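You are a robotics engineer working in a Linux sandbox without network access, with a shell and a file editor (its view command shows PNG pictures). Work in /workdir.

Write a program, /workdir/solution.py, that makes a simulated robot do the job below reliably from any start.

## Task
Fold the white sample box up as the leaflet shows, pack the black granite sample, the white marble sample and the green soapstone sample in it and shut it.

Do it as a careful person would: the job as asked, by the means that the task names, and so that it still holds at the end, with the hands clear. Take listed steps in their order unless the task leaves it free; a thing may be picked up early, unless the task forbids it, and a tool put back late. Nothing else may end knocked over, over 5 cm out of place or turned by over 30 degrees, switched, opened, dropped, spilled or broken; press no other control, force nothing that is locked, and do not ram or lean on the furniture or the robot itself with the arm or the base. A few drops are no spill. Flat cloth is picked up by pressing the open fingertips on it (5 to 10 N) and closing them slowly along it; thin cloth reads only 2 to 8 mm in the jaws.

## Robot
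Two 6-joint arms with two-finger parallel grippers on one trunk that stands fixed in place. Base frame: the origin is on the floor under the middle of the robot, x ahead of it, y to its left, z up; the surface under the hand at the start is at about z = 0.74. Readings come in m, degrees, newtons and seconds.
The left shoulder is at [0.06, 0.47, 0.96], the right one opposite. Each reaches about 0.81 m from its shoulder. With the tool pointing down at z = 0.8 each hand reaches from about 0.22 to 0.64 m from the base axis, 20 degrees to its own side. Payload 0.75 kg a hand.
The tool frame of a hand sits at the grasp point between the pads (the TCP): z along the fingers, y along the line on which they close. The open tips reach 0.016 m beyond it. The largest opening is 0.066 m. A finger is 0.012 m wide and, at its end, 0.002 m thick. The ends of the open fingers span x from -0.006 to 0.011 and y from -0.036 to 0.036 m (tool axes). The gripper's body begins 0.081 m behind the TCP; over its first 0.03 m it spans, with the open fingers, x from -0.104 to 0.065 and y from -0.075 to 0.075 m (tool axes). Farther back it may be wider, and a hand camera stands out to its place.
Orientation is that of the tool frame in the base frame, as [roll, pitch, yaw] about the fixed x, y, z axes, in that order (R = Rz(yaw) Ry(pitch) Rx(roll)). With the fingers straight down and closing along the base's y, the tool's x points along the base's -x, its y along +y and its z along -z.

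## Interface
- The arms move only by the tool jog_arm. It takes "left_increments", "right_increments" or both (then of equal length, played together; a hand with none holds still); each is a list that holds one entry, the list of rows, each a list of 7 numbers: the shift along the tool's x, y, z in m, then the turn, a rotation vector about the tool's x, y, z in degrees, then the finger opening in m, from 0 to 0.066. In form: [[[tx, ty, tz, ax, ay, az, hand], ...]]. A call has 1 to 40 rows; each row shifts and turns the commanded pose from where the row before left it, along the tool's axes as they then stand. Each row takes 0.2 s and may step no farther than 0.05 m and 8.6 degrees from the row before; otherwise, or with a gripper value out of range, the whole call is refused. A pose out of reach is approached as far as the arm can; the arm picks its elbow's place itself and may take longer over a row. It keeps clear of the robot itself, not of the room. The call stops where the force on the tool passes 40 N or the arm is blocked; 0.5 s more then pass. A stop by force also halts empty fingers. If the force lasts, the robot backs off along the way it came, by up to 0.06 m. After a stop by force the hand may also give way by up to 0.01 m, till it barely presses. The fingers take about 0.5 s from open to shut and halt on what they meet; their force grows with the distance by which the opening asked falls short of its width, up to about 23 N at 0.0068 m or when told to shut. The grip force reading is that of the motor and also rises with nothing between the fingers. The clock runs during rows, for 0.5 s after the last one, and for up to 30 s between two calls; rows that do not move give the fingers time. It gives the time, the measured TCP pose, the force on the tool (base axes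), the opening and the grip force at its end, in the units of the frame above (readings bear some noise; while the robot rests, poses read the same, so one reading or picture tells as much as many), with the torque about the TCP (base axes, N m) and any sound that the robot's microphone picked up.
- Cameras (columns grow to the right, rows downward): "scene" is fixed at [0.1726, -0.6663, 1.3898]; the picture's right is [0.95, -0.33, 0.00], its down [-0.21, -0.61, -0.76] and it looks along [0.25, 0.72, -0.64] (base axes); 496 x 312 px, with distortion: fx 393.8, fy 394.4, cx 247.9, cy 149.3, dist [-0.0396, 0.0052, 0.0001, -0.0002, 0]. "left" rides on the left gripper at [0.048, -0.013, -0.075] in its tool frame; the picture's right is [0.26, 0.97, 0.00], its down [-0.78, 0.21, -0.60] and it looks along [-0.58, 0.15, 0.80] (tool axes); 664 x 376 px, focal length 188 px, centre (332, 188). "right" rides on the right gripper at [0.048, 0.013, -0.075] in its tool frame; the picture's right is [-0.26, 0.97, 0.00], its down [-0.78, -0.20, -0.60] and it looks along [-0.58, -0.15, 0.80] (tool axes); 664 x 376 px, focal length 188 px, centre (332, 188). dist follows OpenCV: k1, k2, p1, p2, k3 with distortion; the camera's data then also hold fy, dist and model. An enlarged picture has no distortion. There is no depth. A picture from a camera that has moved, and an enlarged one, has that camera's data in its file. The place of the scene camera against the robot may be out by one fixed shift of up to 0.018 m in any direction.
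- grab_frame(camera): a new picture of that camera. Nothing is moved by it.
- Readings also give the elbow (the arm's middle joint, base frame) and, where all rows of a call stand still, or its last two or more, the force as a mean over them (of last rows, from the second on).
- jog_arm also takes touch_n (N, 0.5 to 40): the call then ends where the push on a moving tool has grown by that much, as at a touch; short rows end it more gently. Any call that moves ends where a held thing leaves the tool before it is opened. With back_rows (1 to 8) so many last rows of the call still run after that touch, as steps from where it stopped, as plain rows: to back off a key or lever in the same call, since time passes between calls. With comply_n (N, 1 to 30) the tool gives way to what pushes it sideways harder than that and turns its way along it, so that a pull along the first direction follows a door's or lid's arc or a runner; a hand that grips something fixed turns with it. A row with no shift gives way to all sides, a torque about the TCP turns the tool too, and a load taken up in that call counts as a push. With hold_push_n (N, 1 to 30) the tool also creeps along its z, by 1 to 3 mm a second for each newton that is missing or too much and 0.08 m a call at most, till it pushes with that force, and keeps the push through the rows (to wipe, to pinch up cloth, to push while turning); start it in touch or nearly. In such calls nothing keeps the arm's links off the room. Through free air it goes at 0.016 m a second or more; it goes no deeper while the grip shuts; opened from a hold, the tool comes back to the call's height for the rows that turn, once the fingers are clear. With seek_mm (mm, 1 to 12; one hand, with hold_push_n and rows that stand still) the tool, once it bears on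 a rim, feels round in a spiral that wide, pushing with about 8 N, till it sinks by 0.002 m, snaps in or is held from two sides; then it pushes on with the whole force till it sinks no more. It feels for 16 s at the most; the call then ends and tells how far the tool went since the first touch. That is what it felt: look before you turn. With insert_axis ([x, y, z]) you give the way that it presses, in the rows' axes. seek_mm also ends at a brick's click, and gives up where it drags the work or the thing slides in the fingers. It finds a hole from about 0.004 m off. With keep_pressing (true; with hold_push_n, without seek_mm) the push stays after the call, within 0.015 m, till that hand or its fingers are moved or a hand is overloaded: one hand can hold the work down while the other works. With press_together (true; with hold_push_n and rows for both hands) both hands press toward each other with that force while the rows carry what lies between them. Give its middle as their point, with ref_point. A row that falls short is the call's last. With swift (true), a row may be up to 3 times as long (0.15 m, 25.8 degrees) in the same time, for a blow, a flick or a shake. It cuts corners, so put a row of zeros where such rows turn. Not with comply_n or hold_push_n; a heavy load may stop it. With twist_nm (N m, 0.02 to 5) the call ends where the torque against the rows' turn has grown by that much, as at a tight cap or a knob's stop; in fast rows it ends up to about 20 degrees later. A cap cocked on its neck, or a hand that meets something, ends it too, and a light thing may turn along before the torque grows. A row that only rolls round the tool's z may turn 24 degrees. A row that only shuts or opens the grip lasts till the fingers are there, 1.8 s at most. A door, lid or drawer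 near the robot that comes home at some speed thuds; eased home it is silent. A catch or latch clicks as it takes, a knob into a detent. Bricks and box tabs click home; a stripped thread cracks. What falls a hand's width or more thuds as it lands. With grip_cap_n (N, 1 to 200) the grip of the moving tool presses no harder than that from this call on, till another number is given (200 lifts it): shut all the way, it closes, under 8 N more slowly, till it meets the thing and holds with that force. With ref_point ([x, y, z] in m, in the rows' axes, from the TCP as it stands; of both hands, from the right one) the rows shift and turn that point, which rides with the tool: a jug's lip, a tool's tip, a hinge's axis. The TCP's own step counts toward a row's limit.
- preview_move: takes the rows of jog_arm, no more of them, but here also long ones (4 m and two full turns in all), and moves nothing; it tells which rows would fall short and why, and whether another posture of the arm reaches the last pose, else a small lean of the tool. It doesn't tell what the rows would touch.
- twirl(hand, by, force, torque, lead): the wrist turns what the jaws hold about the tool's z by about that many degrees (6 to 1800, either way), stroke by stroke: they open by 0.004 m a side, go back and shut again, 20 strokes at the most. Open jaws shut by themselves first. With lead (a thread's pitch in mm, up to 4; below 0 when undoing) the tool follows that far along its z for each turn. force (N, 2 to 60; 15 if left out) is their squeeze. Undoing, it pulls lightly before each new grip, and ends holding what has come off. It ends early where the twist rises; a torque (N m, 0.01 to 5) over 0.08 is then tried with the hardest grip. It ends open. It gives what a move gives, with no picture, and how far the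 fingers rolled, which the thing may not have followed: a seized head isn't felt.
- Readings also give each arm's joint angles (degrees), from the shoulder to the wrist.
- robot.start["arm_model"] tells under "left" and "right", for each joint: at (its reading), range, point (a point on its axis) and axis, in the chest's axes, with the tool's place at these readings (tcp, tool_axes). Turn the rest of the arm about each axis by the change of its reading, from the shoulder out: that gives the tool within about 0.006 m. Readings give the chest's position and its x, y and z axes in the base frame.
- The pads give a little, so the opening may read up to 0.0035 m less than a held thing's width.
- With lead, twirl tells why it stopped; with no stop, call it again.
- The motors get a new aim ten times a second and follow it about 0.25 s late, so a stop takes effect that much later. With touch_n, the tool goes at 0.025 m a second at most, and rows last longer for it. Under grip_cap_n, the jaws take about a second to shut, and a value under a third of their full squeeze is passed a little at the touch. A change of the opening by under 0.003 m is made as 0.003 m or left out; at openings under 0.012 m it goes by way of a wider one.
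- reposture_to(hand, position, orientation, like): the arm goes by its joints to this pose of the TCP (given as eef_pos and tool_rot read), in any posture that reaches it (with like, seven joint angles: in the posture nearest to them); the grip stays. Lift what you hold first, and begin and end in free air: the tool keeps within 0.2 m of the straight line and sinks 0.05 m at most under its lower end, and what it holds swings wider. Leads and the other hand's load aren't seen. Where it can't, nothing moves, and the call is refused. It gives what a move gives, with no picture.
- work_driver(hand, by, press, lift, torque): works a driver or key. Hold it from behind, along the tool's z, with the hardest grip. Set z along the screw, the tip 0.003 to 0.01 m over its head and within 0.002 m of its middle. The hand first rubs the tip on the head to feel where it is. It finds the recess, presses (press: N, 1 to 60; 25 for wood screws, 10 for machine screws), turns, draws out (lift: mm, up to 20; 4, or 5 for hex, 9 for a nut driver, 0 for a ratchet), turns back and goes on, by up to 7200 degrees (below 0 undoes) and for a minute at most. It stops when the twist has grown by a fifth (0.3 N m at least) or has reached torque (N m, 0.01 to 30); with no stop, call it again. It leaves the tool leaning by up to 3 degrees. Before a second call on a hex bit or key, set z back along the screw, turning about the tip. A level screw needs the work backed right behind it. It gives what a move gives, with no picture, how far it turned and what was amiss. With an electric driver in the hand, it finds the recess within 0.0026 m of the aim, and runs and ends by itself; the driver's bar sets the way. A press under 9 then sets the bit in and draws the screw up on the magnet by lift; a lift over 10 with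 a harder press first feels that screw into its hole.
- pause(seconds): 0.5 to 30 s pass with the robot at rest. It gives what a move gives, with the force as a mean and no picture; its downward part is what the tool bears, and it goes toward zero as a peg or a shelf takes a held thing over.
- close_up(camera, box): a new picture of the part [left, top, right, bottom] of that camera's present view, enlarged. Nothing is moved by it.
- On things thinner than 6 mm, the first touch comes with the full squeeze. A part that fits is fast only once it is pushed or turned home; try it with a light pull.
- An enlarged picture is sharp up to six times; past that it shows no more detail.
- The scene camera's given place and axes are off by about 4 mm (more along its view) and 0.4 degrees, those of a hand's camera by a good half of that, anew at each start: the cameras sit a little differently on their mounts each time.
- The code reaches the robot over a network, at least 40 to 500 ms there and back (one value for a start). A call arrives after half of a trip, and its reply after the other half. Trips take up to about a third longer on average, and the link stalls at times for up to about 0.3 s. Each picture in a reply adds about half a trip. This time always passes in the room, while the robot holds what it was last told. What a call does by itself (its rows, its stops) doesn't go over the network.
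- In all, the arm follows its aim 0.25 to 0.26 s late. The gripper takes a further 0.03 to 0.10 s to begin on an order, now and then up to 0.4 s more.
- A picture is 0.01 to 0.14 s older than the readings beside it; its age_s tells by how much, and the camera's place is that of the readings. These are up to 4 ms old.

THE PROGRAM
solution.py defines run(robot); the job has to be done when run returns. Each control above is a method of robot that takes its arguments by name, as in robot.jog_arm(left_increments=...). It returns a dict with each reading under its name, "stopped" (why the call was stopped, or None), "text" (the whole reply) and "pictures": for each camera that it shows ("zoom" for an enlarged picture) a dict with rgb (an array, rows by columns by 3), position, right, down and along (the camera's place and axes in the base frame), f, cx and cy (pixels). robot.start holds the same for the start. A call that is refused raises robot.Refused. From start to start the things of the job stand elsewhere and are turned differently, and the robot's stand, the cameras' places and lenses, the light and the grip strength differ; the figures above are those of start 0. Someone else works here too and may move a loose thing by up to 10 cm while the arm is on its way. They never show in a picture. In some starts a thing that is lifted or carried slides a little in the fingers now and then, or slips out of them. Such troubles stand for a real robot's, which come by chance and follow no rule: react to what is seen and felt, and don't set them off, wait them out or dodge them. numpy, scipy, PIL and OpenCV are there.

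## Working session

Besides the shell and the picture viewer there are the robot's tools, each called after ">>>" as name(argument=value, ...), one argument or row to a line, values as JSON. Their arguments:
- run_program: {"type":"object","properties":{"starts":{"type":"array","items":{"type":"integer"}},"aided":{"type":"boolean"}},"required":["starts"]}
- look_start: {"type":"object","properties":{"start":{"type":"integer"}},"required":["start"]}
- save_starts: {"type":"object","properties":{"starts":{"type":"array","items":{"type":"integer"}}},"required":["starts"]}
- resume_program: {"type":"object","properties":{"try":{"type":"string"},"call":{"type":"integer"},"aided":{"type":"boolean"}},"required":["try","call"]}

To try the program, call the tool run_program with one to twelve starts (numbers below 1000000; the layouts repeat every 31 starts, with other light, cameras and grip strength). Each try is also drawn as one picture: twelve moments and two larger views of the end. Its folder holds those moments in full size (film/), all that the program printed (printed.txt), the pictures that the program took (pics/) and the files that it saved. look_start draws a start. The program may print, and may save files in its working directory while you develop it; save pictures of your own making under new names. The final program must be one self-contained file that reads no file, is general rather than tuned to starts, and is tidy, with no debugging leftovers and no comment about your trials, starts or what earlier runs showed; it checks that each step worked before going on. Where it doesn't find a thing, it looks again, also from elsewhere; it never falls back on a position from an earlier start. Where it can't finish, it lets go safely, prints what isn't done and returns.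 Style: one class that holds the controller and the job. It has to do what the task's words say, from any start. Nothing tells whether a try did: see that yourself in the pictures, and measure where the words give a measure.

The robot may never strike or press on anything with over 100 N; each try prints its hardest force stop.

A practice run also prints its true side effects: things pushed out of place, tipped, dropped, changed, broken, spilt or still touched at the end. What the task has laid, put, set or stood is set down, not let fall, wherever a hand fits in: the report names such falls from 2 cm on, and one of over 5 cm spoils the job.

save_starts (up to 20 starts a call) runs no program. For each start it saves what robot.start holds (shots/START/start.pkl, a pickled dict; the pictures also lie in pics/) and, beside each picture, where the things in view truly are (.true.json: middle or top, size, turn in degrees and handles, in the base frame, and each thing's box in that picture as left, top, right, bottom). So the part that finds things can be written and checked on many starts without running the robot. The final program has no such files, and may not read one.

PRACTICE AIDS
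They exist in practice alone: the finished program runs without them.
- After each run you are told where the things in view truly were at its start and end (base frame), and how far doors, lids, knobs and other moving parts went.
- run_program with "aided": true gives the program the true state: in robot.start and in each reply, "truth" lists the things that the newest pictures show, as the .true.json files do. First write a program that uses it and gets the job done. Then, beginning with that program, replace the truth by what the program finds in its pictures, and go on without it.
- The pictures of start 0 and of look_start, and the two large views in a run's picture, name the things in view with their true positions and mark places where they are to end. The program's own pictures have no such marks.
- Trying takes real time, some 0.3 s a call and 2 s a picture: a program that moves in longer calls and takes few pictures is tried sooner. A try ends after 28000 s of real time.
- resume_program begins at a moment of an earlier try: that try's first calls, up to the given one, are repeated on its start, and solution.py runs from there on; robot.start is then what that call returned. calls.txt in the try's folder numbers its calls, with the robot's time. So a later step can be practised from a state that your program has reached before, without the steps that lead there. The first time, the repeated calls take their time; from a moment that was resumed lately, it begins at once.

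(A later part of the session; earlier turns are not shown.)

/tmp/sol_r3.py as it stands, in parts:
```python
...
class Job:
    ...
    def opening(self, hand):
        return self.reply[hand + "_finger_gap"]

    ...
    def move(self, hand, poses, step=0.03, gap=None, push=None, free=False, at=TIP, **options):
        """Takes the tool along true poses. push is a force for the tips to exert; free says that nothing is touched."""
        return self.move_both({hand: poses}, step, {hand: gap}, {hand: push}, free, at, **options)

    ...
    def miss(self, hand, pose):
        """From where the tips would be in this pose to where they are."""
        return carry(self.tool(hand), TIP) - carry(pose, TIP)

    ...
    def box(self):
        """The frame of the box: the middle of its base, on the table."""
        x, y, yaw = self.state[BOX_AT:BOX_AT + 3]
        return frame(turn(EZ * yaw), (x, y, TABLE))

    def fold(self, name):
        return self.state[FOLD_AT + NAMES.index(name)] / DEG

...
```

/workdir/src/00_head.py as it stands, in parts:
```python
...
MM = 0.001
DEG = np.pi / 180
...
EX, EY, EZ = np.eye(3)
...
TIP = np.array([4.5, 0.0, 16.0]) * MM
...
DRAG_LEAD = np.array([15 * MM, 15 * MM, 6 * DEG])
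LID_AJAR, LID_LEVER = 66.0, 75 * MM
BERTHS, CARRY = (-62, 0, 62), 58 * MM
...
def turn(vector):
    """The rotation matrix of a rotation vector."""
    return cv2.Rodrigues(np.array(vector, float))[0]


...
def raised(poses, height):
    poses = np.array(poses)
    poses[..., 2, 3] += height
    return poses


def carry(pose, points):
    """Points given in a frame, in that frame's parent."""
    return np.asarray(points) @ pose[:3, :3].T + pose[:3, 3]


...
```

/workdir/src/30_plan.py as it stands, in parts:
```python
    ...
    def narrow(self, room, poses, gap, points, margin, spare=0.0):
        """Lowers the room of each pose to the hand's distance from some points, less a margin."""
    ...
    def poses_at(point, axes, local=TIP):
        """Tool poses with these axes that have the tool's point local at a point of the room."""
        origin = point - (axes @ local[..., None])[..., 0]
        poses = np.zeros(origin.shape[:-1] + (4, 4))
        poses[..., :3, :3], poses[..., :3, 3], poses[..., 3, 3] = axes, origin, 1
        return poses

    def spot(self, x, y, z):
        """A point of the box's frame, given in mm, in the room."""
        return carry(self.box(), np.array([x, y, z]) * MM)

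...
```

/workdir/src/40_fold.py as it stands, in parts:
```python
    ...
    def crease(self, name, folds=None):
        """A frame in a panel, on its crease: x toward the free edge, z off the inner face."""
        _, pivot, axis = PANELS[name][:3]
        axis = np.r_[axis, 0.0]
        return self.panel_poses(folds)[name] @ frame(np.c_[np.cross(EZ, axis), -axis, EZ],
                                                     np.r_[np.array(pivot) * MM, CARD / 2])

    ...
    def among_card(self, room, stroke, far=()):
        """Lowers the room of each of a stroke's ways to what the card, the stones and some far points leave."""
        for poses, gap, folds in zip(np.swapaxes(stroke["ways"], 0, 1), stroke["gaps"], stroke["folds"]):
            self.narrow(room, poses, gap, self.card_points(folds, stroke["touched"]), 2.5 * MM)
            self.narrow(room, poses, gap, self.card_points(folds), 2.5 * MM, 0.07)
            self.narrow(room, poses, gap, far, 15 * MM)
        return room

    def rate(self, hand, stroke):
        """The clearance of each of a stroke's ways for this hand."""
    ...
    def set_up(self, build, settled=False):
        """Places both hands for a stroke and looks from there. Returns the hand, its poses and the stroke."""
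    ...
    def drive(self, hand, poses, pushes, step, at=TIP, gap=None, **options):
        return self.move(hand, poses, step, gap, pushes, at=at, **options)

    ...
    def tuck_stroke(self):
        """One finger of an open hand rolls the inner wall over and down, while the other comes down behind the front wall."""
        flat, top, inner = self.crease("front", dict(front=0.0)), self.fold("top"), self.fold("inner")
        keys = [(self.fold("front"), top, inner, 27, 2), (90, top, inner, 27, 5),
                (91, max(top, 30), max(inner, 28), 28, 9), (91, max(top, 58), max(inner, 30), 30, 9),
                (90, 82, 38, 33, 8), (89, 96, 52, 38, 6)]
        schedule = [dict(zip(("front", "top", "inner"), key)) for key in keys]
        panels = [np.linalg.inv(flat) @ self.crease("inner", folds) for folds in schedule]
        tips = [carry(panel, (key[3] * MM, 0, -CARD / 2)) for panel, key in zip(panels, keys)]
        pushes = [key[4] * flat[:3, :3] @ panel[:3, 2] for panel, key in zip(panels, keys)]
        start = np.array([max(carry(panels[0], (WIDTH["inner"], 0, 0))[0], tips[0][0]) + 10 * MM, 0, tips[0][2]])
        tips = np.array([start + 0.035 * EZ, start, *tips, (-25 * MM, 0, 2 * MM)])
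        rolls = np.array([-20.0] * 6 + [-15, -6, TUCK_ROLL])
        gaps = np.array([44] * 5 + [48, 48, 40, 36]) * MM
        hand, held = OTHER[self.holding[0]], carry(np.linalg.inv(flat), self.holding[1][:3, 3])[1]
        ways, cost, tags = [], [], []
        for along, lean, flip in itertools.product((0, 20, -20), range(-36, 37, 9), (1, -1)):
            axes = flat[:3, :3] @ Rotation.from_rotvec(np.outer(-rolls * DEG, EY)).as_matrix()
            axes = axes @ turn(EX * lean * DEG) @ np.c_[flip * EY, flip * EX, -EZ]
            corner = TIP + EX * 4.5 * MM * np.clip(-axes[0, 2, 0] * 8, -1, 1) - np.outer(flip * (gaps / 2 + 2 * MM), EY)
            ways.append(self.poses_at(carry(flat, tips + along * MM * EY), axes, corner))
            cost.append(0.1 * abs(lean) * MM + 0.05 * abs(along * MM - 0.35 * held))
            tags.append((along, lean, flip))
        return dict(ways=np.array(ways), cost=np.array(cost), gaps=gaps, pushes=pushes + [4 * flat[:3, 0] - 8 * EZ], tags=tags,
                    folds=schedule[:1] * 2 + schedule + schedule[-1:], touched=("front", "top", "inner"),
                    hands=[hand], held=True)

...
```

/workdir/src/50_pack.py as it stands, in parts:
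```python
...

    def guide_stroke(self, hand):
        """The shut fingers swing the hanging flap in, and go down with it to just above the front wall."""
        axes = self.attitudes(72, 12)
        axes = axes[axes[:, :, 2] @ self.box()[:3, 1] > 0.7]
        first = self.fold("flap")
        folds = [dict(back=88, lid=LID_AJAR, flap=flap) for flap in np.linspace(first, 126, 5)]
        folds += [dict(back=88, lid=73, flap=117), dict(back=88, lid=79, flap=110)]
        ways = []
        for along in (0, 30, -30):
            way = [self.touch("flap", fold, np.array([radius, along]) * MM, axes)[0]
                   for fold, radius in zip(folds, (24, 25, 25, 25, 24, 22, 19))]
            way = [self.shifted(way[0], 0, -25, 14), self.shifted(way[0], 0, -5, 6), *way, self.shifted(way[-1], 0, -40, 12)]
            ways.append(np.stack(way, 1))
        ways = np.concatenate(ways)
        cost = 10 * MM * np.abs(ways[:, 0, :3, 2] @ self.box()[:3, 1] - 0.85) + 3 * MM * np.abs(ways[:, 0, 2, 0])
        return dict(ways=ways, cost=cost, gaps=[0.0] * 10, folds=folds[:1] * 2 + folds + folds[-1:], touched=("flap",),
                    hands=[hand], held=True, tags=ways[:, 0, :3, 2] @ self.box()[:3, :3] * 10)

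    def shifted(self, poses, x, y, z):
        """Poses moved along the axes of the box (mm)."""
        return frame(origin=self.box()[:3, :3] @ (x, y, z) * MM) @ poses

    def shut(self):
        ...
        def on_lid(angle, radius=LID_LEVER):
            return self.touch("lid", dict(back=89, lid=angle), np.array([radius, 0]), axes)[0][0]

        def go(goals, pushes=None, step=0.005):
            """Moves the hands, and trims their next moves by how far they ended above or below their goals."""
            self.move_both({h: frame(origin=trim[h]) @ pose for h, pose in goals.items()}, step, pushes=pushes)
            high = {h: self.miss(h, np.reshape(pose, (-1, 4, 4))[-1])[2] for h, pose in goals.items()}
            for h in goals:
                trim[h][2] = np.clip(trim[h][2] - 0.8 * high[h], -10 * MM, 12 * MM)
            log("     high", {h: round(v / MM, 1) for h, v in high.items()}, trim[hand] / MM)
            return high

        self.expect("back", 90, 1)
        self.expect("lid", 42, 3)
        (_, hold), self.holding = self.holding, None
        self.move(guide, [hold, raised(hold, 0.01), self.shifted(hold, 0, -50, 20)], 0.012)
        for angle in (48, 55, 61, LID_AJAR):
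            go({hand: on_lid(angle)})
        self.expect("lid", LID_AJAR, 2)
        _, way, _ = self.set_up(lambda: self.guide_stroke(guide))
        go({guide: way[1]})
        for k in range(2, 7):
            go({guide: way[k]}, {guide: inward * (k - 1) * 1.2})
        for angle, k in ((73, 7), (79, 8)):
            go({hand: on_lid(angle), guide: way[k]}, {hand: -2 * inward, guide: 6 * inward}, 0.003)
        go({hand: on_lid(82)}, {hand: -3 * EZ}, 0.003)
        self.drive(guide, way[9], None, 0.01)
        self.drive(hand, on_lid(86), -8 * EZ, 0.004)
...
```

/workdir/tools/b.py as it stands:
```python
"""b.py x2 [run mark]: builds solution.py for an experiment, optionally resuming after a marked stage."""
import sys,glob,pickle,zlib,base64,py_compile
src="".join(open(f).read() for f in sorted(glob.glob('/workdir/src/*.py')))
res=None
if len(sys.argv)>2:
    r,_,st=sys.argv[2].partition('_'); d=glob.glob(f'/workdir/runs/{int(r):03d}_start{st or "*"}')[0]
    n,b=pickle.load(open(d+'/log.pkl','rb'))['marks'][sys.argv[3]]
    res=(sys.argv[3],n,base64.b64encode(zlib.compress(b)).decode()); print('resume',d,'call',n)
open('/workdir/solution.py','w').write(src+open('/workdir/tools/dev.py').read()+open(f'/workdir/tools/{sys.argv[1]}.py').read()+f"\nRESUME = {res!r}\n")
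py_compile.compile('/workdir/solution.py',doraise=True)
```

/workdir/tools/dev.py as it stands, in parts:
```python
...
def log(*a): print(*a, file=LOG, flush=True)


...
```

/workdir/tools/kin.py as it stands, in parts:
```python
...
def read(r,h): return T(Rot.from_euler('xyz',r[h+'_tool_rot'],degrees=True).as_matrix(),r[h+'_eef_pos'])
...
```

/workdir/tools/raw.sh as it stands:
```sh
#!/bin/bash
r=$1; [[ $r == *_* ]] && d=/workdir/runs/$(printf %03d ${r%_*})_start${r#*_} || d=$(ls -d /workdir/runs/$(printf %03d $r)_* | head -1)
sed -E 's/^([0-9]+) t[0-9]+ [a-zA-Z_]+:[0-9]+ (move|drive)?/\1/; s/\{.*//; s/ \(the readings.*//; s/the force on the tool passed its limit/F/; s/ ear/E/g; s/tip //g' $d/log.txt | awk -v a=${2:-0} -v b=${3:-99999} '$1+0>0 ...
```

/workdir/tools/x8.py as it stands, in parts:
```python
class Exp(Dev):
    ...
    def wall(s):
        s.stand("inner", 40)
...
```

View /workdir/runs/044_start0/film.png

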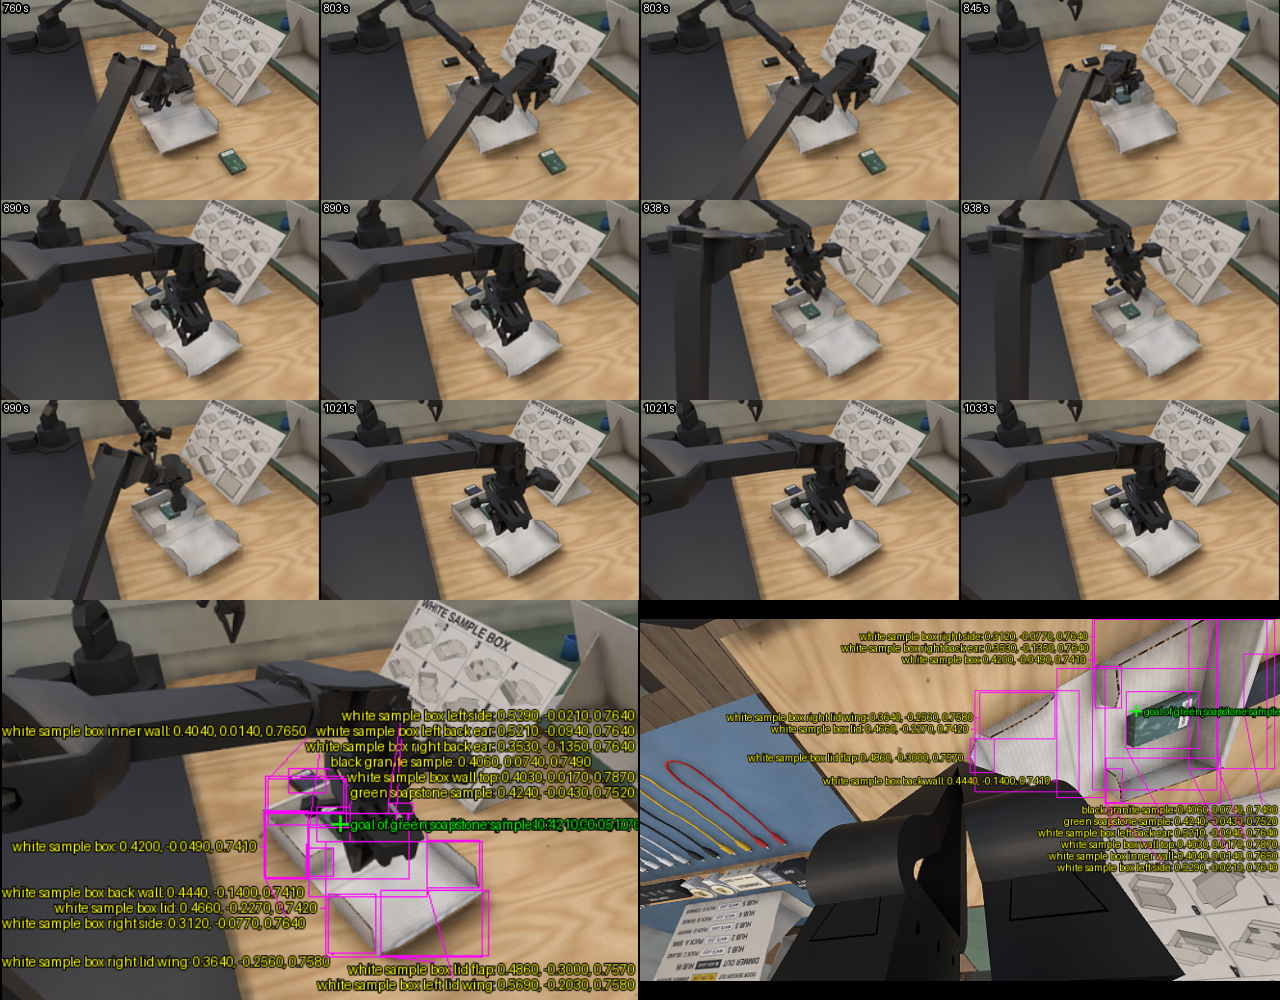

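```bash
cd /workdir; python3 tools/b.py x8 43 rewinged && time python3 tools/fake.py 0 2>&1 | tail -4
```

```text
resume /workdir/runs/043_start0 call 354
MARK packed 404
MARK lifted 422
MARK closed 457
real	0m10.267s
user	0m12.423s
sys	0m0.628s
```

>>> resume_program(
  try="043_start0",
  call=354,
  aided=true,
)

```text
start 0: the program ran to its end; ended at 1023 s after 97 calls; force stops 0; side effects: none; picture: runs/045_start0/film.png
truly, at the start (base frame, m): white sample box middle [0.371, 0.058, 0.741], turned -141.0 degrees; black granite sample middle [0.372, 0.325, 0.749], turned -87.0 degrees; white sample box inside top [0.372, 0.057, 0.743], turned -141.0 degrees; white marble sample middle [0.488, 0.417, 0.749], turned -115.0 degrees; green soapstone sample middle [0.522, -0.314, 0.749], turned -177.0 degrees; white sample box right back ear middle [0.326, -0.099, 0.741], turned to 0.0 degrees (shut 90.0, open 0.0); white sample box back wall middle [0.431, -0.015, 0.741], turned to -0.0 degrees (shut 90.0, open 0.0); white sample box right side middle [0.267, -0.026, 0.741], turned to 0.0 degrees (shut 90.0, open 0.0); white sample box right lid wing middle [0.392, -0.164, 0.741], turned to 0.0 degrees (shut 90.0, open 0.0); white sample box lid middle [0.487, -0.084, 0.741], turned to -0.0 degrees (shut 90.0, open 0.0); white sample box right front ear middle [0.206, 0.049, 0.741], turned to -0.0 degrees (shut 90.0, open 0.0); white sample box front wall middle [0.312, 0.132, 0.741], turned to -0.0 degrees (shut 90.0, open 0.0); white sample box left front ear middle [0.414, 0.218, 0.741], turned to -0.0 degrees (shut 90.0, open 0.0); white sample box wall top middle [0.295, 0.152, 0.741], turned to -0.0 degrees (shut 90.0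, open 0.0); white sample box left back ear middle [0.534, 0.07, 0.741], turned to 0.0 degrees (shut 90.0, open 0.0); white sample box left side middle [0.475, 0.143, 0.741], turned to 0.0 degrees (shut 90.0, open 0.0)
truly, at the end (base frame, m): white sample box middle [0.424, 0.029, 0.741], turned -176.0 degrees; black granite sample middle [0.365, 0.027, 0.752], turned -176.0 degrees; white marble sample middle [0.487, 0.044, 0.752], turned -175.0 degrees; green soapstone sample middle [0.425, 0.026, 0.752], turned -175.0 degrees; white sample box wall top middle [0.419, 0.097, 0.787], turned to 89.4 degrees (shut 90.0, open 0.0); white sample box right lid wing middle [0.323, -0.042, 0.839], turned to 92.1 degrees (shut 90.0, open 0.0); white sample box lid middle [0.43, -0.051, 0.841], turned to 53.9 degrees (shut 90.0, open 0.0); white sample box front wall middle [0.418, 0.101, 0.764], turned to 89.3 degrees (shut 90.0, open 0.0); white sample box lid flap middle [0.428, -0.022, 0.919], turned to 20.5 degrees (shut 90.0, open 0.0); white sample box inner wall middle [0.419, 0.094, 0.765], turned to 89.7 degrees (shut 90.0, open 0.0); white sample box right back ear middle [0.343, -0.046, 0.764], turned to 89.0 degrees (shut 90.0, open 0.0); white sample box back wall middle [0.43, -0.056, 0.759], turned to 52.3 degrees (shut 90.0, open 0.0); white sample box right side middle [0.312, 0.02, 0.764], turned to 89.1 degrees (shut 90.0, open 0.0)
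truly, parts that move: white sample box right back ear turns from 90 (shut) to 0 (open) degrees: 0 at the start, 0 to 93.8 on the way, 89 at the end; white sample box back wall turns from 90 (shut) to 0 (open) degrees: -0 at the start, -0.1 to 90.7 on the way, 52.3 at the end; white sample box right side turns from 90 (shut) to 0 (open) degrees: 0 at the start, 0 to 89.1 on the way, 89.1 at the end; white sample box right lid wing turns from 90 (shut) to 0 (open) degrees: 0 at the start, 0 to 172 on the way, 92.1 at the end; white sample box lid turns from 90 (shut) to 0 (open) degrees: -0 at the start, -1.6 to 91.7 on the way, 53.9 at the end; white sample box right front ear turns from 90 (shut) to 0 (open) degrees: -0 at the start, -0 to 89.6 on the way, 89.6 at the end; white sample box front wall turns from 90 (shut) to 0 (open) degrees: -0 at the start, -0 to 89.4 on the way, 89.3 at the end; white sample box left front ear turns from 90 (shut) to 0 (open) degrees: -0 at the start, -0 to -0 on the way, -0 at the end
MARK packed 398
MARK lifted 416
MARK closed 451
```

```bash
cd /workdir && tools/raw.sh 45 420 460 190
```

```text
420travel R -0,276,19 miss -0,1,-0 F 7,1,5 g0.0 
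 seen 22 13 [ 412.8 38.3 -175.2] 
422 R -1,239,19 miss -1,-1,-1 F -4,-0,-5 g0.0 
423 R -0,24,103 miss -0,1,-0 F 7,7,5 g0.0 back=90.7 lid=38.3 backEL=92.3 
424 L -43,-124,67 miss 2,1,-1 F -9,6,-4 g0.0 
425go R -0,20,99 miss -0,1,-0 F 11,8,5 g0.0 lid=42.4 
 high 
426go R -0,15,94 miss -0,1,1 F 8,8,5 g0.0 lid=49.2 
 high 
427go R -1,10,87 miss -1,1,1 F 7,7,6 g0.0 lid=56.3 
 high 
428go R -1,6,82 miss -1,0,1 F 8,7,6 g0.0 lid=62.7 
 high 
 choose left [ 0.7 8.6 -5. ] room 7.1 False False
429travel L 4,-94,112 miss 4,1,0 F 6,-5,4 g0.0 lid=63.7 
 seen 30 11 [ 412.7 38.6 -175.5] 
431go L 5,-74,104 miss 5,1,0 F 7,-4,4 g0.0 
 high 
432go L 5,-66,99 miss 5,3,2 F 6,-5,4 g0.0 
 high 
433go L 5,-62,91 miss 5,4,3 F 5,-5,6 g0.0 back=85.6 lid=70.7 flap=61.0 backEL=90.4 
 high 
434go L 5,-56,85 miss 5,4,4 F 7,-8,6 g0.0 back=84.6 lid=73.5 flap=73.6 backER=89.1 backEL=89.1 box 420,40,185 
 high 
435go L 4,-50,80 miss 4,3,3 F 6,-8,5 g0.0 lid=74.7 flap=80.3 box 422,34,184 
 high 
436go L 2,-45,79 miss 2,1,1 F 7,-12,5 g0.0 flap=86.4 box 423,30,184 
 high 
437go L 4,-48,70 miss 4,5,4 F -1,-3,4 g0.0 R -4,4,74 miss -4,2,2 F 7,9,5 g0.0 back=85.6 lid=79.3 flap=75.9 wingR=92.4 wingL=94.0 box 423,29,184 
 high 
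438go L 3,-49,68 miss 3,9,14 F 1,-6,12 g0.0 R -5,2,73 miss -5,2,8 F 9,12,11 g0.0 lid=80.4 flap=71.4 box 423,28,184 
 high 
439go R -6,1,72 miss -6,2,16 F 12,18,21 g0.0 box 424,29,184 
 high 
440 L 4,-94,70 miss 4,4,1 F -8,4,-6 g0.0 back=86.8 lid=88.1 flap=38.3 
441 R -5,0,60 miss -5,2,2 F 1,-0,5 g0.0 flap=36.6 
442 R -5,-1,54 miss -5,2,1 F 5,5,18 g0.0 lid=91.5 flap=2.3 
443 R -5,-1,54 miss -5,1,1 F -3,-3,23 g0.0 flap=-1.0 
444 R -1,1,67 miss -1,3,-6 F -9,-6,-5 g0.0 lid=83.2 flap=19.1 
445 R 1,1,133 miss 1,4,-10 F -0,1,-7 g0.0 back=77.2 lid=60.5 
 seen 9 5 [ 415.5 39.4 -175.7] 
 LOST BOX
447travel L 76,-310,216 miss -1,-3,2 F -7,4,1 g0.0 
448travel R 123,354,214 miss -0,3,0 F -6,-4,-0 g0.0 back=52.3 lid=53.9 flap=20.5 backEL=88.0 
449sync scene 
 seen 95 76 [ 421.3 28.7 -175.4] 
450closed 
```

```bash
cd /workdir && python3 - <<'E'
p='src/50_pack.py'; s=open(p).read()
a=s.index("    def guide_stroke("); b=s.index("    def shifted(")
s=s[:a]+'''    def cap_stroke(self, hand):
        """One open finger rides on the lid while the other swings the flap in, lets it go inside and passes the wall."""
        first = np.interp(self.fold("flap"), (20, 57), (123, 114))
        keys = [(89, 23, first, 35), (89, 23, first, 5), (88, 22, first, 0), (86, 22, 105, 0), (85, 22, 96, 0),
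                (85, 21, 86, 0), (85, 17, 86, 0), (85, 13, 87, 0), (85, 13, 104, 0), (85, 12, 119, 0), (86, 6, 120, 0),
                (87, 0, 120, 0), (87, 0, 120, 50)]
        folds = [dict(back=back, lid=180 - back - slope, flap=np.interp(at, (86, 112), (112, 57)) if k < 8 else 86)
                 for k, (back, slope, at, _) in enumerate(keys)]
        lids = np.array([self.crease("lid", fold) for fold in folds])
        ways, cost, tags = [], [], []
        for along, lean, flip, tilt in itertools.product((0, 25, -25), range(-40, 41, 8), (1, -1), (32, 42, 55)):
            gap = CAP_DEPTH / np.sin(tilt * DEG)
            points = np.array([(at + 0.4 * (tilt - 32) * (k < 9), along, -1.5 - rise) for k, (_, _, at, rise) in enumerate(keys)]) * MM
            axes = turn(-EY * tilt * DEG) @ turn(EX * lean * DEG) @ np.c_[-flip * EY, flip * EX, EZ]
            if tilt == 32:
                ways.append(lids @ self.poses_at(points, axes, TIP - flip * gap / 2 * EY))
                cost.append((0.08 * abs(lean) + 0.05 * abs(along)) * MM)
                tags.append((along, lean, flip))
        return dict(ways=np.array(ways), cost=np.array(cost), gaps=[CAP_DEPTH / np.sin(32 * DEG)] * len(keys), folds=folds,
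                    touched=("lid", "flap"), hands=[hand], held=True, tags=tags)

'''+s[b:]
a=s.index('        _, way, _ = self.set_up(lambda: self.guide_stroke(guide))')
s=s[:a]+'''        _, way, _ = self.set_up(lambda: self.cap_stroke(guide))
        go({guide: way[1]})
        go({guide: way[2]}, {guide: -2 * EZ})
        along = carry(np.linalg.inv(self.box()) @ way[2], TIP)[0] / MM
        stop = self.poses_at(self.spot(along, 75, 22), axes[0])
        self.move(hand, [raised(on_lid(LID_AJAR), 0.015), self.shifted(stop, 0, 12, 60), self.shifted(stop, 0, 12, 0)], 0.015)
        trim[hand] = np.zeros(3)
        go({hand: stop})
        for k, force in zip(range(3, 10), (3, 7, 10, 10, 10, 2, 0)):
            go({guide: way[k], hand: stop}, {guide: force * inward - 3 * EZ, hand: -max(force - 2, 0) * inward}, 0.003)
        self.drive(guide, way[10], -6 * EZ, 0.004)
        self.drive(guide, way[11], -10 * EZ, 0.004)
        self.drive(guide, [way[11]] * 2, -18 * EZ, 0.004)
        self.move(hand, [self.shifted(stop, 0, 20, 0), self.shifted(stop, 0, 40, 60)], 0.012)
        self.drive(guide, [way[11], raised(way[11], 0.02)], None, 0.004)
        self.drive(guide, raised(way[11], 0.09), None, 0.012)
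        return guide
'''
s=s.replace('''        for angle in (48, 55, 61, LID_AJAR):''','''        for angle in (52, 61, LID_AJAR + 2):''')
s=s.replace('''            log("     high", {h: round(v / MM, 1) for h, v in high.items()}, trim[hand] / MM)\n''','')
open(p,'w').write(s)
p='src/00_head.py'; s=open(p).read()
s=s.replace("LID_AJAR, LID_LEVER = 66.0, 75 * MM","LID_AJAR, LID_LEVER, CAP_DEPTH = 67.0, 62 * MM, 24.5 * MM")
open(p,'w').write(s)
E
python3 tools/b.py x8 45 lifted && time python3 tools/fake.py 0 2>&1 | tail -12; grep -E "choose|station|worth|==|TROUB|go" /tmp/log.txt | cut -c1-150 | head -50
```

```text
resume /workdir/runs/045_start0 call 416
MARK closed 452
  choose right [-0.6 -7.4 -6.7] room 8.4 [-40. -68.  48.] [ 0.4  4.1 -9.1]
417 t2 let_go:968 move L tip -47,-66,118 miss -5,1,10 F -0,-0,1 g0.0 box 418,45,185 
425 t27 shut:1410 go R tip 2,24,87 miss 2,-2,-0 F 0,-1,0 g0.0 
426 t28 shut:1410 go R tip 2,19,80 miss 2,-2,-0 F 0,-1,0 g0.0 
427 t29 shut:1410 go R tip 2,15,73 miss 2,-2,-0 F 0,-1,0 g0.0 
  choose left (25, 24, 1) room 2.9 False False
430 t37 shut:1413 go L tip -28,-55,100 miss -3,-1,6 F -0,-0,1 g46.2 
431 t38 shut:1414 go L tip -28,-58,86 miss -3,-2,3 F -0,-0,1 g46.2 
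433 t43 shut:1419 go R tip -23,74,21 miss 2,-1,-1 F 0,-1,0 g0.0 
434 t44 shut:1421 go L tip -19,-38,74 miss 6,7,-6 F -0,-0,1 g46.2 R tip -24,75,30 miss 1,-0,7 F 0,-1,0 g0.0 
435 t46 shut:1421 go L tip -12,-18,80 miss 13,18,-4 F -0,-0,1 g46.2 R tip -15,63,19 miss 10,-12,3 F 0,-1,0 g0.0 
436 t47 shut:1421 go L tip -6,-1,76 miss 19,26,-3 F -0,-0,1 g46.2 R tip -6,54,30 miss 19,-21,12 F 0,-1,0 g0.0 
437 t48 shut:1421 go L tip -9,-5,77 miss 16,24,7 F -0,-0,1 g46.2 R tip -8,54,17 miss 17,-21,5 F 0,-1,0 g0.0 
438 t50 shut:1421 go L tip -10,-7,62 miss 15,24,8 F -0,-0,1 g46.2 R tip -6,54,28 miss 19,-21,12 F 0,-1,0 g0.0 
439 t52 shut:1421 go L tip -25,-45,59 miss 0,2,2 F -0,-0,1 g46.2 R tip -27,77,12 miss -2,2,-0 F 0,-1,0 g0.0 
440 t54 shut:1421 go L tip -28,-65,63 miss -3,-2,1 F -0,-0,1 g46.2 R tip -22,73,27 miss 3,-2,7 F 0,-1,0 g0.0 
real	0m4.809s
user	0m5.343s
sys	0m0.392s
```

>>> resume_program(
  try="045_start0",
  call=416,
  aided=true,
)

```text
start 0: the program ran to its end; ended at 1030 s after 36 calls; force stops 0; side effects: none; picture: runs/046_start0/film.png
truly, at the start (base frame, m): white sample box middle [0.371, 0.058, 0.741], turned -141.0 degrees; black granite sample middle [0.372, 0.325, 0.749], turned -87.0 degrees; white sample box inside top [0.372, 0.057, 0.743], turned -141.0 degrees; white marble sample middle [0.488, 0.417, 0.749], turned -115.0 degrees; green soapstone sample middle [0.522, -0.314, 0.749], turned -177.0 degrees; white sample box right back ear middle [0.326, -0.099, 0.741], turned to 0.0 degrees (shut 90.0, open 0.0); white sample box back wall middle [0.431, -0.015, 0.741], turned to -0.0 degrees (shut 90.0, open 0.0); white sample box right side middle [0.267, -0.026, 0.741], turned to 0.0 degrees (shut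 90.0, open 0.0); white sample box right lid wing middle [0.392, -0.164, 0.741], turned to 0.0 degrees (shut 90.0, open 0.0); white sample box lid middle [0.487, -0.084, 0.741], turned to -0.0 degrees (shut 90.0, open 0.0); white sample box right front ear middle [0.206, 0.049, 0.741], turned to -0.0 degrees (shut 90.0, open 0.0); white sample box front wall middle [0.312, 0.132, 0.741], turned to -0.0 degrees (shut 90.0, open 0.0); white sample box left front ear middle [0.414, 0.218, 0.741], turned to -0.0 degrees (shut 90.0, open 0.0); white sample box wall top middle [0.295, 0.152, 0.741], turned to -0.0 degrees (shut 90.0, open 0.0); white sample box left back ear middle [0.534, 0.07, 0.741], turned to 0.0 degrees (shut 90.0, open 0.0); white sample box left side middle [0.475, 0.143, 0.741], turned to 0.0 degrees (shut 90.0, open 0.0)
truly, at the end (base frame, m): white sample box middle [0.414, 0.076, 0.741], turned -173.0 degrees; black granite sample middle [0.357, 0.066, 0.752], turned -173.0 degrees; white marble sample middle [0.477, 0.089, 0.752], turned -173.0 degrees; green soapstone sample middle [0.417, 0.068, 0.752], turned -173.0 degrees; white sample box wall top middle [0.406, 0.144, 0.786], turned to 94.9 degrees (shut 90.0, open 0.0); white sample box front wall middle [0.406, 0.148, 0.764], turned to 89.4 degrees (shut 90.0, open 0.0); white sample box inner wall middle [0.407, 0.141, 0.764], turned to 84.2 degrees (shut 90.0, open 0.0); white sample box lid flap middle [0.421, 0.021, 0.907], turned to 76.8 degrees (shut 90.0, open 0.0); white sample box right side middle [0.304, 0.063, 0.764], turned to 89.8 degrees (shut 90.0, open 0.0); white sample box right lid wing middle [0.317, -0.005, 0.841], turned to 92.5 degrees (shut 90.0, open 0.0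); white sample box lid middle [0.425, -0.01, 0.842], turned to 50.4 degrees (shut 90.0, open 0.0); white sample box left side middle [0.525, 0.089, 0.764], turned to 89.8 degrees (shut 90.0, open 0.0); white sample box right back ear middle [0.337, -0.002, 0.764], turned to 89.1 degrees (shut 90.0, open 0.0); white sample box back wall middle [0.424, -0.009, 0.759], turned to 51.0 degrees (shut 90.0, open 0.0)
truly, parts that move: white sample box right back ear turns from 90 (shut) to 0 (open) degrees: 0 at the start, 0 to 93.8 on the way, 89.1 at the end; white sample box back wall turns from 90 (shut) to 0 (open) degrees: -0 at the start, -0.1 to 90.7 on the way, 51 at the end; white sample box right side turns from 90 (shut) to 0 (open) degrees: 0 at the start, 0 to 89.8 on the way, 89.8 at the end; white sample box right lid wing turns from 90 (shut) to 0 (open) degrees: 0 at the start, 0 to 93.3 on the way, 92.5 at the end; white sample box lid turns from 90 (shut) to 0 (open) degrees: -0 at the start, -1.6 to 86.4 on the way, 50.4 at the end; white sample box right front ear turns from 90 (shut) to 0 (open) degrees: -0 at the start, -0 to -0 on the way, -0 at the end; white sample box front wall turns from 90 (shut) to 0 (open) degrees: -0 at the start, -0 to 89.4 on the way, 89.4 at the end; white sample box left front ear turns from 90 (shut) to 0 (open) degrees: -0 at the start, -0 to 89.6 on the way, 89.6 at the end
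MARK closed 452
```

```bash
cd /workdir && tools/raw.sh 46 423 460 210
```

```text
423 R -1,33,94 miss -1,1,0 F 7,8,4 g0.0 back=90.7 lid=38.3 backEL=92.6 
424 L -43,-122,67 miss 1,1,-1 F -9,6,-4 g0.0 
425go R -1,27,88 miss -1,2,0 F 8,8,5 g0.0 lid=46.3 
426go R -1,22,81 miss -1,1,1 F 7,8,5 g0.0 lid=56.1 
427go R -1,17,74 miss -1,1,1 F 7,6,6 g0.0 lid=65.5 
 choose left (25, 24, 1) room 2.7 False False
428travel L -27,-45,117 miss -2,-3,-5 F -16,14,-1 g46.1 lid=67.1 
 seen 39 38 [ 412.4 41.7 -175.8] 
430go L -24,-54,90 miss 1,0,-4 F -16,12,-3 g46.1 
431go L -24,-56,85 miss 1,-0,-5 F -14,11,-2 g46.1 lid=68.0 flap=52.6 
432 R -27,91,20 miss -2,4,-2 F 5,3,4 g0.0 backEL=90.8 
433go R -24,78,19 miss 1,3,-3 F 8,6,5 g0.0 
434go L -23,-43,86 miss 2,2,-2 F 14,-14,3 g46.4 R -24,77,19 miss 1,2,-5 F -0,2,-5 g0.0 back=86.0 lid=69.6 flap=72.8 
435go L -23,-30,82 miss 2,6,-1 F 13,-16,3 g46.8 R -21,78,18 miss 4,3,-9 F -3,4,-6 g0.0 back=84.2 lid=70.6 flap=100.4 backER=90.6 
436go L -20,-15,76 miss 5,12,1 F 5,-12,5 g47.2 R -20,76,20 miss 5,1,-10 F -9,4,-8 g0.0 lid=69.0 flap=129.6 backER=89.0 backEL=89.0 box 419,46,185 
437go L -20,-15,70 miss 5,14,3 F -15,7,1 g47.2 R -20,76,22 miss 5,1,-10 F -9,4,-9 g0.0 lid=71.8 flap=133.4 
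438go L -20,-17,62 miss 5,14,5 F -13,5,1 g47.2 R -19,76,22 miss 6,1,-10 F -9,3,-8 g0.0 back=85.1 lid=75.9 flap=134.6 
439go L -17,-35,61 miss 8,13,2 F -11,12,0 g47.5 R -20,75,25 miss 5,-0,-7 F -8,-5,-6 g0.0 back=90.6 lid=71.4 flap=131.8 backER=90.3 backEL=90.2 box 415,57,186 
440go L -18,-53,61 miss 7,9,-1 F -10,12,-0 g47.5 R -24,77,26 miss 1,2,-4 F -0,-1,-2 g0.0 flap=129.6 box 414,74,186 
441 L -18,-57,49 miss 7,8,-2 F -9,10,-1 g47.9 lid=80.0 box 414,75,186 
442 L -18,-57,47 miss 7,9,11 F -0,0,1 g45.4 back=86.5 lid=85.5 flap=126.5 backER=89.3 backEL=89.3 !! stopped in row 3 (left hand): the held thing left the tool; the commanded pose is now the measured one
443 L -19,-57,45 miss 6,9,9 F 7,-1,31 g44.3 flap=129.1 
444 R -24,117,76 miss 1,2,-6 F -7,-5,-6 g0.0 lid=86.4 
445 L -25,-67,53 miss 0,-1,-3 F -6,4,-5 g44.6 lid=83.0 flap=112.4 box 414,76,187 
446 L -26,-68,123 miss -1,-2,-3 F 1,0,-6 g47.5 back=76.8 lid=60.4 flap=76.8 
447sync left front=89.4 top=94.9 inner=84.2 sideR=89.8 
 seen 101 20 [ 411. 33.7 -175.7] 
 LOST BOX
448travel L 54,-263,219 miss -2,-1,5 F -7,3,1 g47.2 back=51.0 lid=50.4 
449travel R 137,395,214 miss -1,3,0 F -8,-4,2 g0.0 
450sync scene 
 seen 89 73 [ 410.1 72.6 -173. ] 
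451closed 
```

```bash
cd /workdir && ls runs/046_start0/film/ runs/046_start0/pics | head -40; cat tools/mont.py
```

```text
runs/046_start0/film/:
00_814s.png
01_859s.png
02_859s.png
03_905s.png
04_905s.png
05_954s.png
06_954s.png
07_1006s.png
08_1006s.png
09_1018s.png
10_1018s.png
11_1030s.png

runs/046_start0/pics:
483_right.json
483_right.png
491_left.json
491_left.png
510_left.json
510_left.png
513_scene.json
513_scene.png
import sys
from PIL import Image, ImageDraw
def mont(files,out,cols=3,scale=1.0,labels=None):
    ims=[Image.open(f).convert('RGB') for f in files]
    w=max(i.width for i in ims);h=max(i.height for i in ims)
    w=int(w*scale);h=int(h*scale)
    rows=(len(ims)+cols-1)//cols
    M=Image.new('RGB',(w*cols,h*rows))
    for k,i in enumerate(ims):
        i=i.resize((int(i.width*scale),int(i.height*scale)),Image.LANCZOS)
        d=ImageDraw.Draw(i); t=labels[k] if labels else '/'.join(files[k].split('/')[-3:]); d.rectangle([0,0,6*len(t)+4,12],fill=(0,0,0)); d.text((2,0),t,fill=(255,255,0))
        M.paste(i,((k%cols)*w,(k//cols)*h))
    M.save(out)
if __name__=='__main__':
    mont(sys.argv[4:],sys.argv[1],int(sys.argv[2]),float(sys.argv[3]))
```

```bash
cd /workdir && python3 - <<'E'
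p='src/50_pack.py'; s=open(p).read()
a=s.index("    def cap_stroke("); b=s.index("    def shifted(")
s=s[:a]+'''    def cap_stroke(self, hand):
        """One open finger rides on the lid while the other swings the flap in and lets it go behind the front wall.

        Each key: the lid's slope and the flap's fold, where the riding finger is along and above the lid, the roll of
        the hand against the lid, and its opening.
        """
        flap = self.fold("flap")
        first = np.interp(flap, (20, 57), (123, 115))
        keys = np.array([(23, flap, first, 35, 32, 46), (23, flap, first, 5, 32, 46), (22, flap, first, 0, 32, 46),
                         (22, 70, 105, 0, 32, 46), (22, 90, 96, 0, 32, 46), (21, 108, 88, 0, 32, 46),
                         (17, 108, 88, 0, 32, 46), (12, 106, 89, 0, 32, 46), (11, 88, 91, 0, 23, 57), (10, 88, 93, 0, 8, 57),
                         (5, 86, 95, 0, 0, 30), (0, 86, 95, 0, 0, 30), (0, 86, 95, 60, 0, 30)])
        folds = [dict(back=86, lid=94 - slope, flap=angle) for slope, angle in keys[:, :2]]
        lids, gaps = np.array([self.crease("lid", fold) for fold in folds]), keys[:, 5] * MM
        rolls = Rotation.from_rotvec(np.outer(-keys[:, 4] * DEG, EY)).as_matrix()
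        ways, cost, tags = [], [], []
        for along, lean, flip in itertools.product((0, 25, -25), range(-40, 41, 8), (1, -1)):
            points = np.c_[keys[:, 2], np.full(len(keys), along), -1.5 - keys[:, 3]] * MM
            axes = rolls @ turn(EX * lean * DEG) @ np.c_[-flip * EY, flip * EX, EZ]
            corner = TIP + EX * 4.5 * MM * np.clip(axes[-1, 2, 0] * 8, -1, 1) - np.outer(flip * gaps / 2, EY)
            ways.append(lids @ self.poses_at(points, axes, corner))
            cost.append((0.08 * abs(lean) + 0.05 * abs(along)) * MM)
            tags.append((along, lean, flip))
        return dict(ways=np.array(ways), cost=np.array(cost), gaps=gaps, folds=folds, touched=("lid", "flap"),
                    hands=[hand], held=3, tags=tags)

'''+s[b:]
s=s.replace('''        def go(goals, pushes=None, step=0.005):''','''        def go(goals, pushes=None, step=0.005, gap=None):''')
s=s.replace("for h, pose in goals.items()}, step, pushes=pushes)","for h, pose in goals.items()}, step, {guide: gap}, pushes)")
a=s.index('        _, way, _ = self.set_up(lambda: self.cap_stroke(guide))')
s=s[:a]+'''        _, way, stroke = self.set_up(lambda: self.cap_stroke(guide))
        go({guide: way[1]})
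        go({guide: way[2]})
        along = carry(np.linalg.inv(self.box()) @ way[2], TIP)[0] / MM
        stop = self.poses_at(self.spot(along, 75, 25), axes[0])
        self.move(hand, [raised(on_lid(LID_AJAR), 0.015), self.shifted(stop, 0, 12, 60), self.shifted(stop, 0, 12, 0), stop], 0.015)
        force = 0
        for k, more in zip(range(3, 8), (2, 1.5, 1, 0, 0)):
            force += more
            go({guide: way[k]}, {guide: force * inward - 2 * EZ}, 0.003)
            force = np.clip(force - 0.3 * self.miss(guide, way[k]) @ inward / MM, 0, 12)
        for k in (8, 9):
            go({guide: way[k]}, {guide: -4 * EZ}, 0.003, stroke["gaps"][k])
        self.drive(guide, way[10], -6 * EZ, 0.004, gap=stroke["gaps"][10])
        self.drive(guide, way[11], -10 * EZ, 0.004)
        self.drive(guide, [way[11]] * 2, -18 * EZ, 0.004)
        self.move(hand, [self.shifted(stop, 0, 20, 0), self.shifted(stop, 0, 40, 60)], 0.012)
        self.drive(guide, [way[11], raised(way[11], 0.02)], None, 0.004)
        self.drive(guide, raised(way[11], 0.09), None, 0.012)
        return guide
'''
open(p,'w').write(s)
p='src/00_head.py'; s=open(p).read()
s=s.replace("LID_AJAR, LID_LEVER, CAP_DEPTH = 67.0, 62 * MM, 24.5 * MM","LID_AJAR, LID_LEVER = 67.0, 62 * MM")
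open(p,'w').write(s)
p='src/40_fold.py'; s=open(p).read()
s=s.replace('''        for poses, gap, folds in zip(np.swapaxes(stroke["ways"], 0, 1), stroke["gaps"], stroke["folds"]):
''','''        for k, (poses, gap, folds) in enumerate(zip(np.swapaxes(stroke["ways"], 0, 1), stroke["gaps"], stroke["folds"])):
''').replace("            self.narrow(room, poses, gap, far, 15 * MM)\n        return room\n\n    def rate","            self.narrow(room, poses, gap, far if k < stroke.get(\"held\", 0) else (), 15 * MM)\n        return room\n\n    def rate")
s=s.replace("hands=[hand], held=True)","hands=[hand], held=len(gaps))")
open(p,'w').write(s)
E
python3 tools/b.py x8 45 lifted && time python3 tools/fake.py 0 2>&1 | tail -12; grep -E "choose|station|worth|==|TROUB" /tmp/log.txt | cut -c1-150 | head -50
```

```text
resume /workdir/runs/045_start0 call 416
MARK closed 451
  choose right [-0.6 -7.4 -6.7] room 8.4 [-40. -68.  48.] [ 0.4  4.1 -9.1]
  choose left (-25, -32, -1) room 3.5 False False
real	0m4.931s
user	0m5.306s
sys	0m0.346s
```

>>> resume_program(
  try="045_start0",
  call=416,
  aided=true,
)

```text
start 0: the program ran to its end; ended at 1033 s after 35 calls; force stops 0; side effects: none; picture: runs/047_start0/film.png
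truly, at the start (base frame, m): white sample box middle [0.371, 0.058, 0.741], turned -141.0 degrees; black granite sample middle [0.372, 0.325, 0.749], turned -87.0 degrees; white sample box inside top [0.372, 0.057, 0.743], turned -141.0 degrees; white marble sample middle [0.488, 0.417, 0.749], turned -115.0 degrees; green soapstone sample middle [0.522, -0.314, 0.749], turned -177.0 degrees; white sample box right back ear middle [0.326, -0.099, 0.741], turned to 0.0 degrees (shut 90.0, open 0.0); white sample box back wall middle [0.431, -0.015, 0.741], turned to -0.0 degrees (shut 90.0, open 0.0); white sample box right side middle [0.267, -0.026, 0.741], turned to 0.0 degrees (shut 90.0, open 0.0); white sample box right lid wing middle [0.392, -0.164, 0.741], turned to 0.0 degrees (shut 90.0, open 0.0); white sample box lid middle [0.487, -0.084, 0.741], turned to -0.0 degrees (shut 90.0, open 0.0); white sample box right front ear middle [0.206, 0.049, 0.741], turned to -0.0 degrees (shut 90.0, open 0.0); white sample box front wall middle [0.312, 0.132, 0.741], turned to -0.0 degrees (shut 90.0, open 0.0); white sample box left front ear middle [0.414, 0.218, 0.741], turned to -0.0 degrees (shut 90.0, open 0.0); white sample box wall top middle [0.295, 0.152, 0.741], turned to -0.0 degrees (shut 90.0, open 0.0); white sample box left back ear middle [0.534, 0.07, 0.741], turned to 0.0 degrees (shut 90.0, open 0.0); white sample box left side middle [0.475, 0.143, 0.741], turned to 0.0 degrees (shut 90.0, open 0.0)
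truly, at the end (base frame, m): white sample box inside top [0.419, 0.045, 0.743], turned -176.0 degrees; white sample box wall top middle [0.414, 0.115, 0.787], turned to 89.4 degrees (shut 90.0, open 0.0); white sample box front wall middle [0.414, 0.118, 0.764], turned to 89.3 degrees (shut 90.0, open 0.0); white sample box inner wall middle [0.414, 0.111, 0.765], turned to 89.7 degrees (shut 90.0, open 0.0); white sample box lid flap middle [0.415, 0.106, 0.762], turned to 84.2 degrees (shut 90.0, open 0.0); white sample box right side middle [0.308, 0.038, 0.764], turned to 89.7 degrees (shut 90.0, open 0.0); white sample box lid middle [0.42, 0.039, 0.783], turned to 95.4 degrees (shut 90.0, open 0.0); white sample box right lid wing middle [0.313, 0.033, 0.766], turned to 91.8 degrees (shut 90.0, open 0.0); white sample box back wall middle [0.424, -0.026, 0.764], turned to 87.4 degrees (shut 90.0, open 0.0); white sample box left side middle [0.531, 0.054, 0.764], turned to 89.7 degrees (shut 90.0, open 0.0); white sample box left lid wing middle [0.525, 0.049, 0.766], turned to 93.3 degrees (shut 90.0, open 0.0)
truly, parts that move: white sample box right back ear turns from 90 (shut) to 0 (open) degrees: 0 at the start, 0 to 93.7 on the way, 89.5 at the end; white sample box back wall turns from 90 (shut) to 0 (open) degrees: -0 at the start, -0 to 90.7 on the way, 87.4 at the end; white sample box right side turns from 90 (shut) to 0 (open) degrees: 0 at the start, 0 to 89.7 on the way, 89.7 at the end; white sample box right lid wing turns from 90 (shut) to 0 (open) degrees: 0 at the start, 0 to 93.3 on the way, 91.8 at the end; white sample box lid turns from 90 (shut) to 0 (open) degrees: -0 at the start, -1.6 to 95.4 on the way, 95.4 at the end; white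 sample box right front ear turns from 90 (shut) to 0 (open) degrees: -0 at the start, -0 to -0 on the way, -0 at the end; white sample box front wall turns from 90 (shut) to 0 (open) degrees: -0 at the start, -0 to 89.4 on the way, 89.3 at the end; white sample box left front ear turns from 90 (shut) to 0 (open) degrees: -0 at the start, -0 to -0 on the way, -0 at the end
MARK closed 451
```

```bash
cd /workdir && tools/raw.sh 47 428 460 210
```

```text
428travel L 21,-39,127 miss 0,3,2 F 4,-8,2 g46.1 lid=68.7 
 seen 30 28 [ 418.9 42.5 -175.7] 
430go L 22,-51,100 miss 1,2,3 F 0,2,4 g46.1 
431go L 21,-53,90 miss 0,2,3 F -1,2,4 g46.1 
432 R 20,77,23 miss -1,2,-2 F 8,6,4 g0.0 lid=67.4 flap=54.0 backEL=90.3 
433go L 22,-44,84 miss 1,1,1 F 4,-11,3 g46.4 back=89.5 flap=75.2 
434go L 22,-35,83 miss 1,2,2 F 4,-12,5 g46.8 back=84.4 lid=72.5 flap=88.6 backER=89.3 backEL=89.1 
435go L 22,-29,77 miss 1,1,1 F 3,-13,5 g46.8 lid=73.8 flap=106.8 
436go L 22,-30,70 miss 1,2,1 F -4,4,-2 g46.8 lid=77.0 flap=110.2 wingR=92.4 
437go L 22,-33,61 miss 0,2,1 F -4,4,-2 g46.8 back=85.9 lid=81.5 flap=108.8 wingL=93.5 box 420,45,185 
438go L 22,-38,62 miss 1,4,2 F 2,-4,4 g57.2 lid=79.9 flap=92.3 box 419,45,184 
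439go L 23,-40,68 miss 2,5,3 F 3,-6,3 g57.2 back=87.4 flap=93.2 
440 L 21,-39,56 miss 0,-4,-4 F 4,-10,3 g29.9 lid=89.6 flap=89.0 box 419,46,184 
441 L 23,-38,44 miss 2,-3,-6 F -3,7,-1 g30.2 lid=94.7 flap=85.0 backER=90.4 backEL=90.4 
442 L 23,-38,44 miss 2,-3,-7 F -3,4,5 g30.6 
443 R 22,116,82 miss 1,1,-3 F -7,-6,-7 g0.0 
444 L 21,-35,70 miss -0,1,0 F -0,-1,-7 g30.2 backER=89.5 backEL=89.5 
445 L 20,-36,141 miss -1,-1,0 F -0,-0,-6 g30.2 
 seen 67 46 [ 420.4 36.5 -174.7] 
 LOST BOX
447travel L 74,-289,217 miss 1,0,3 F -7,4,1 g30.2 
448travel R 119,371,214 miss -0,2,-0 F -7,-3,1 g0.0 
449sync scene 
 seen 74 44 [ 418.4 42.7 -175. ] 
450closed 
```

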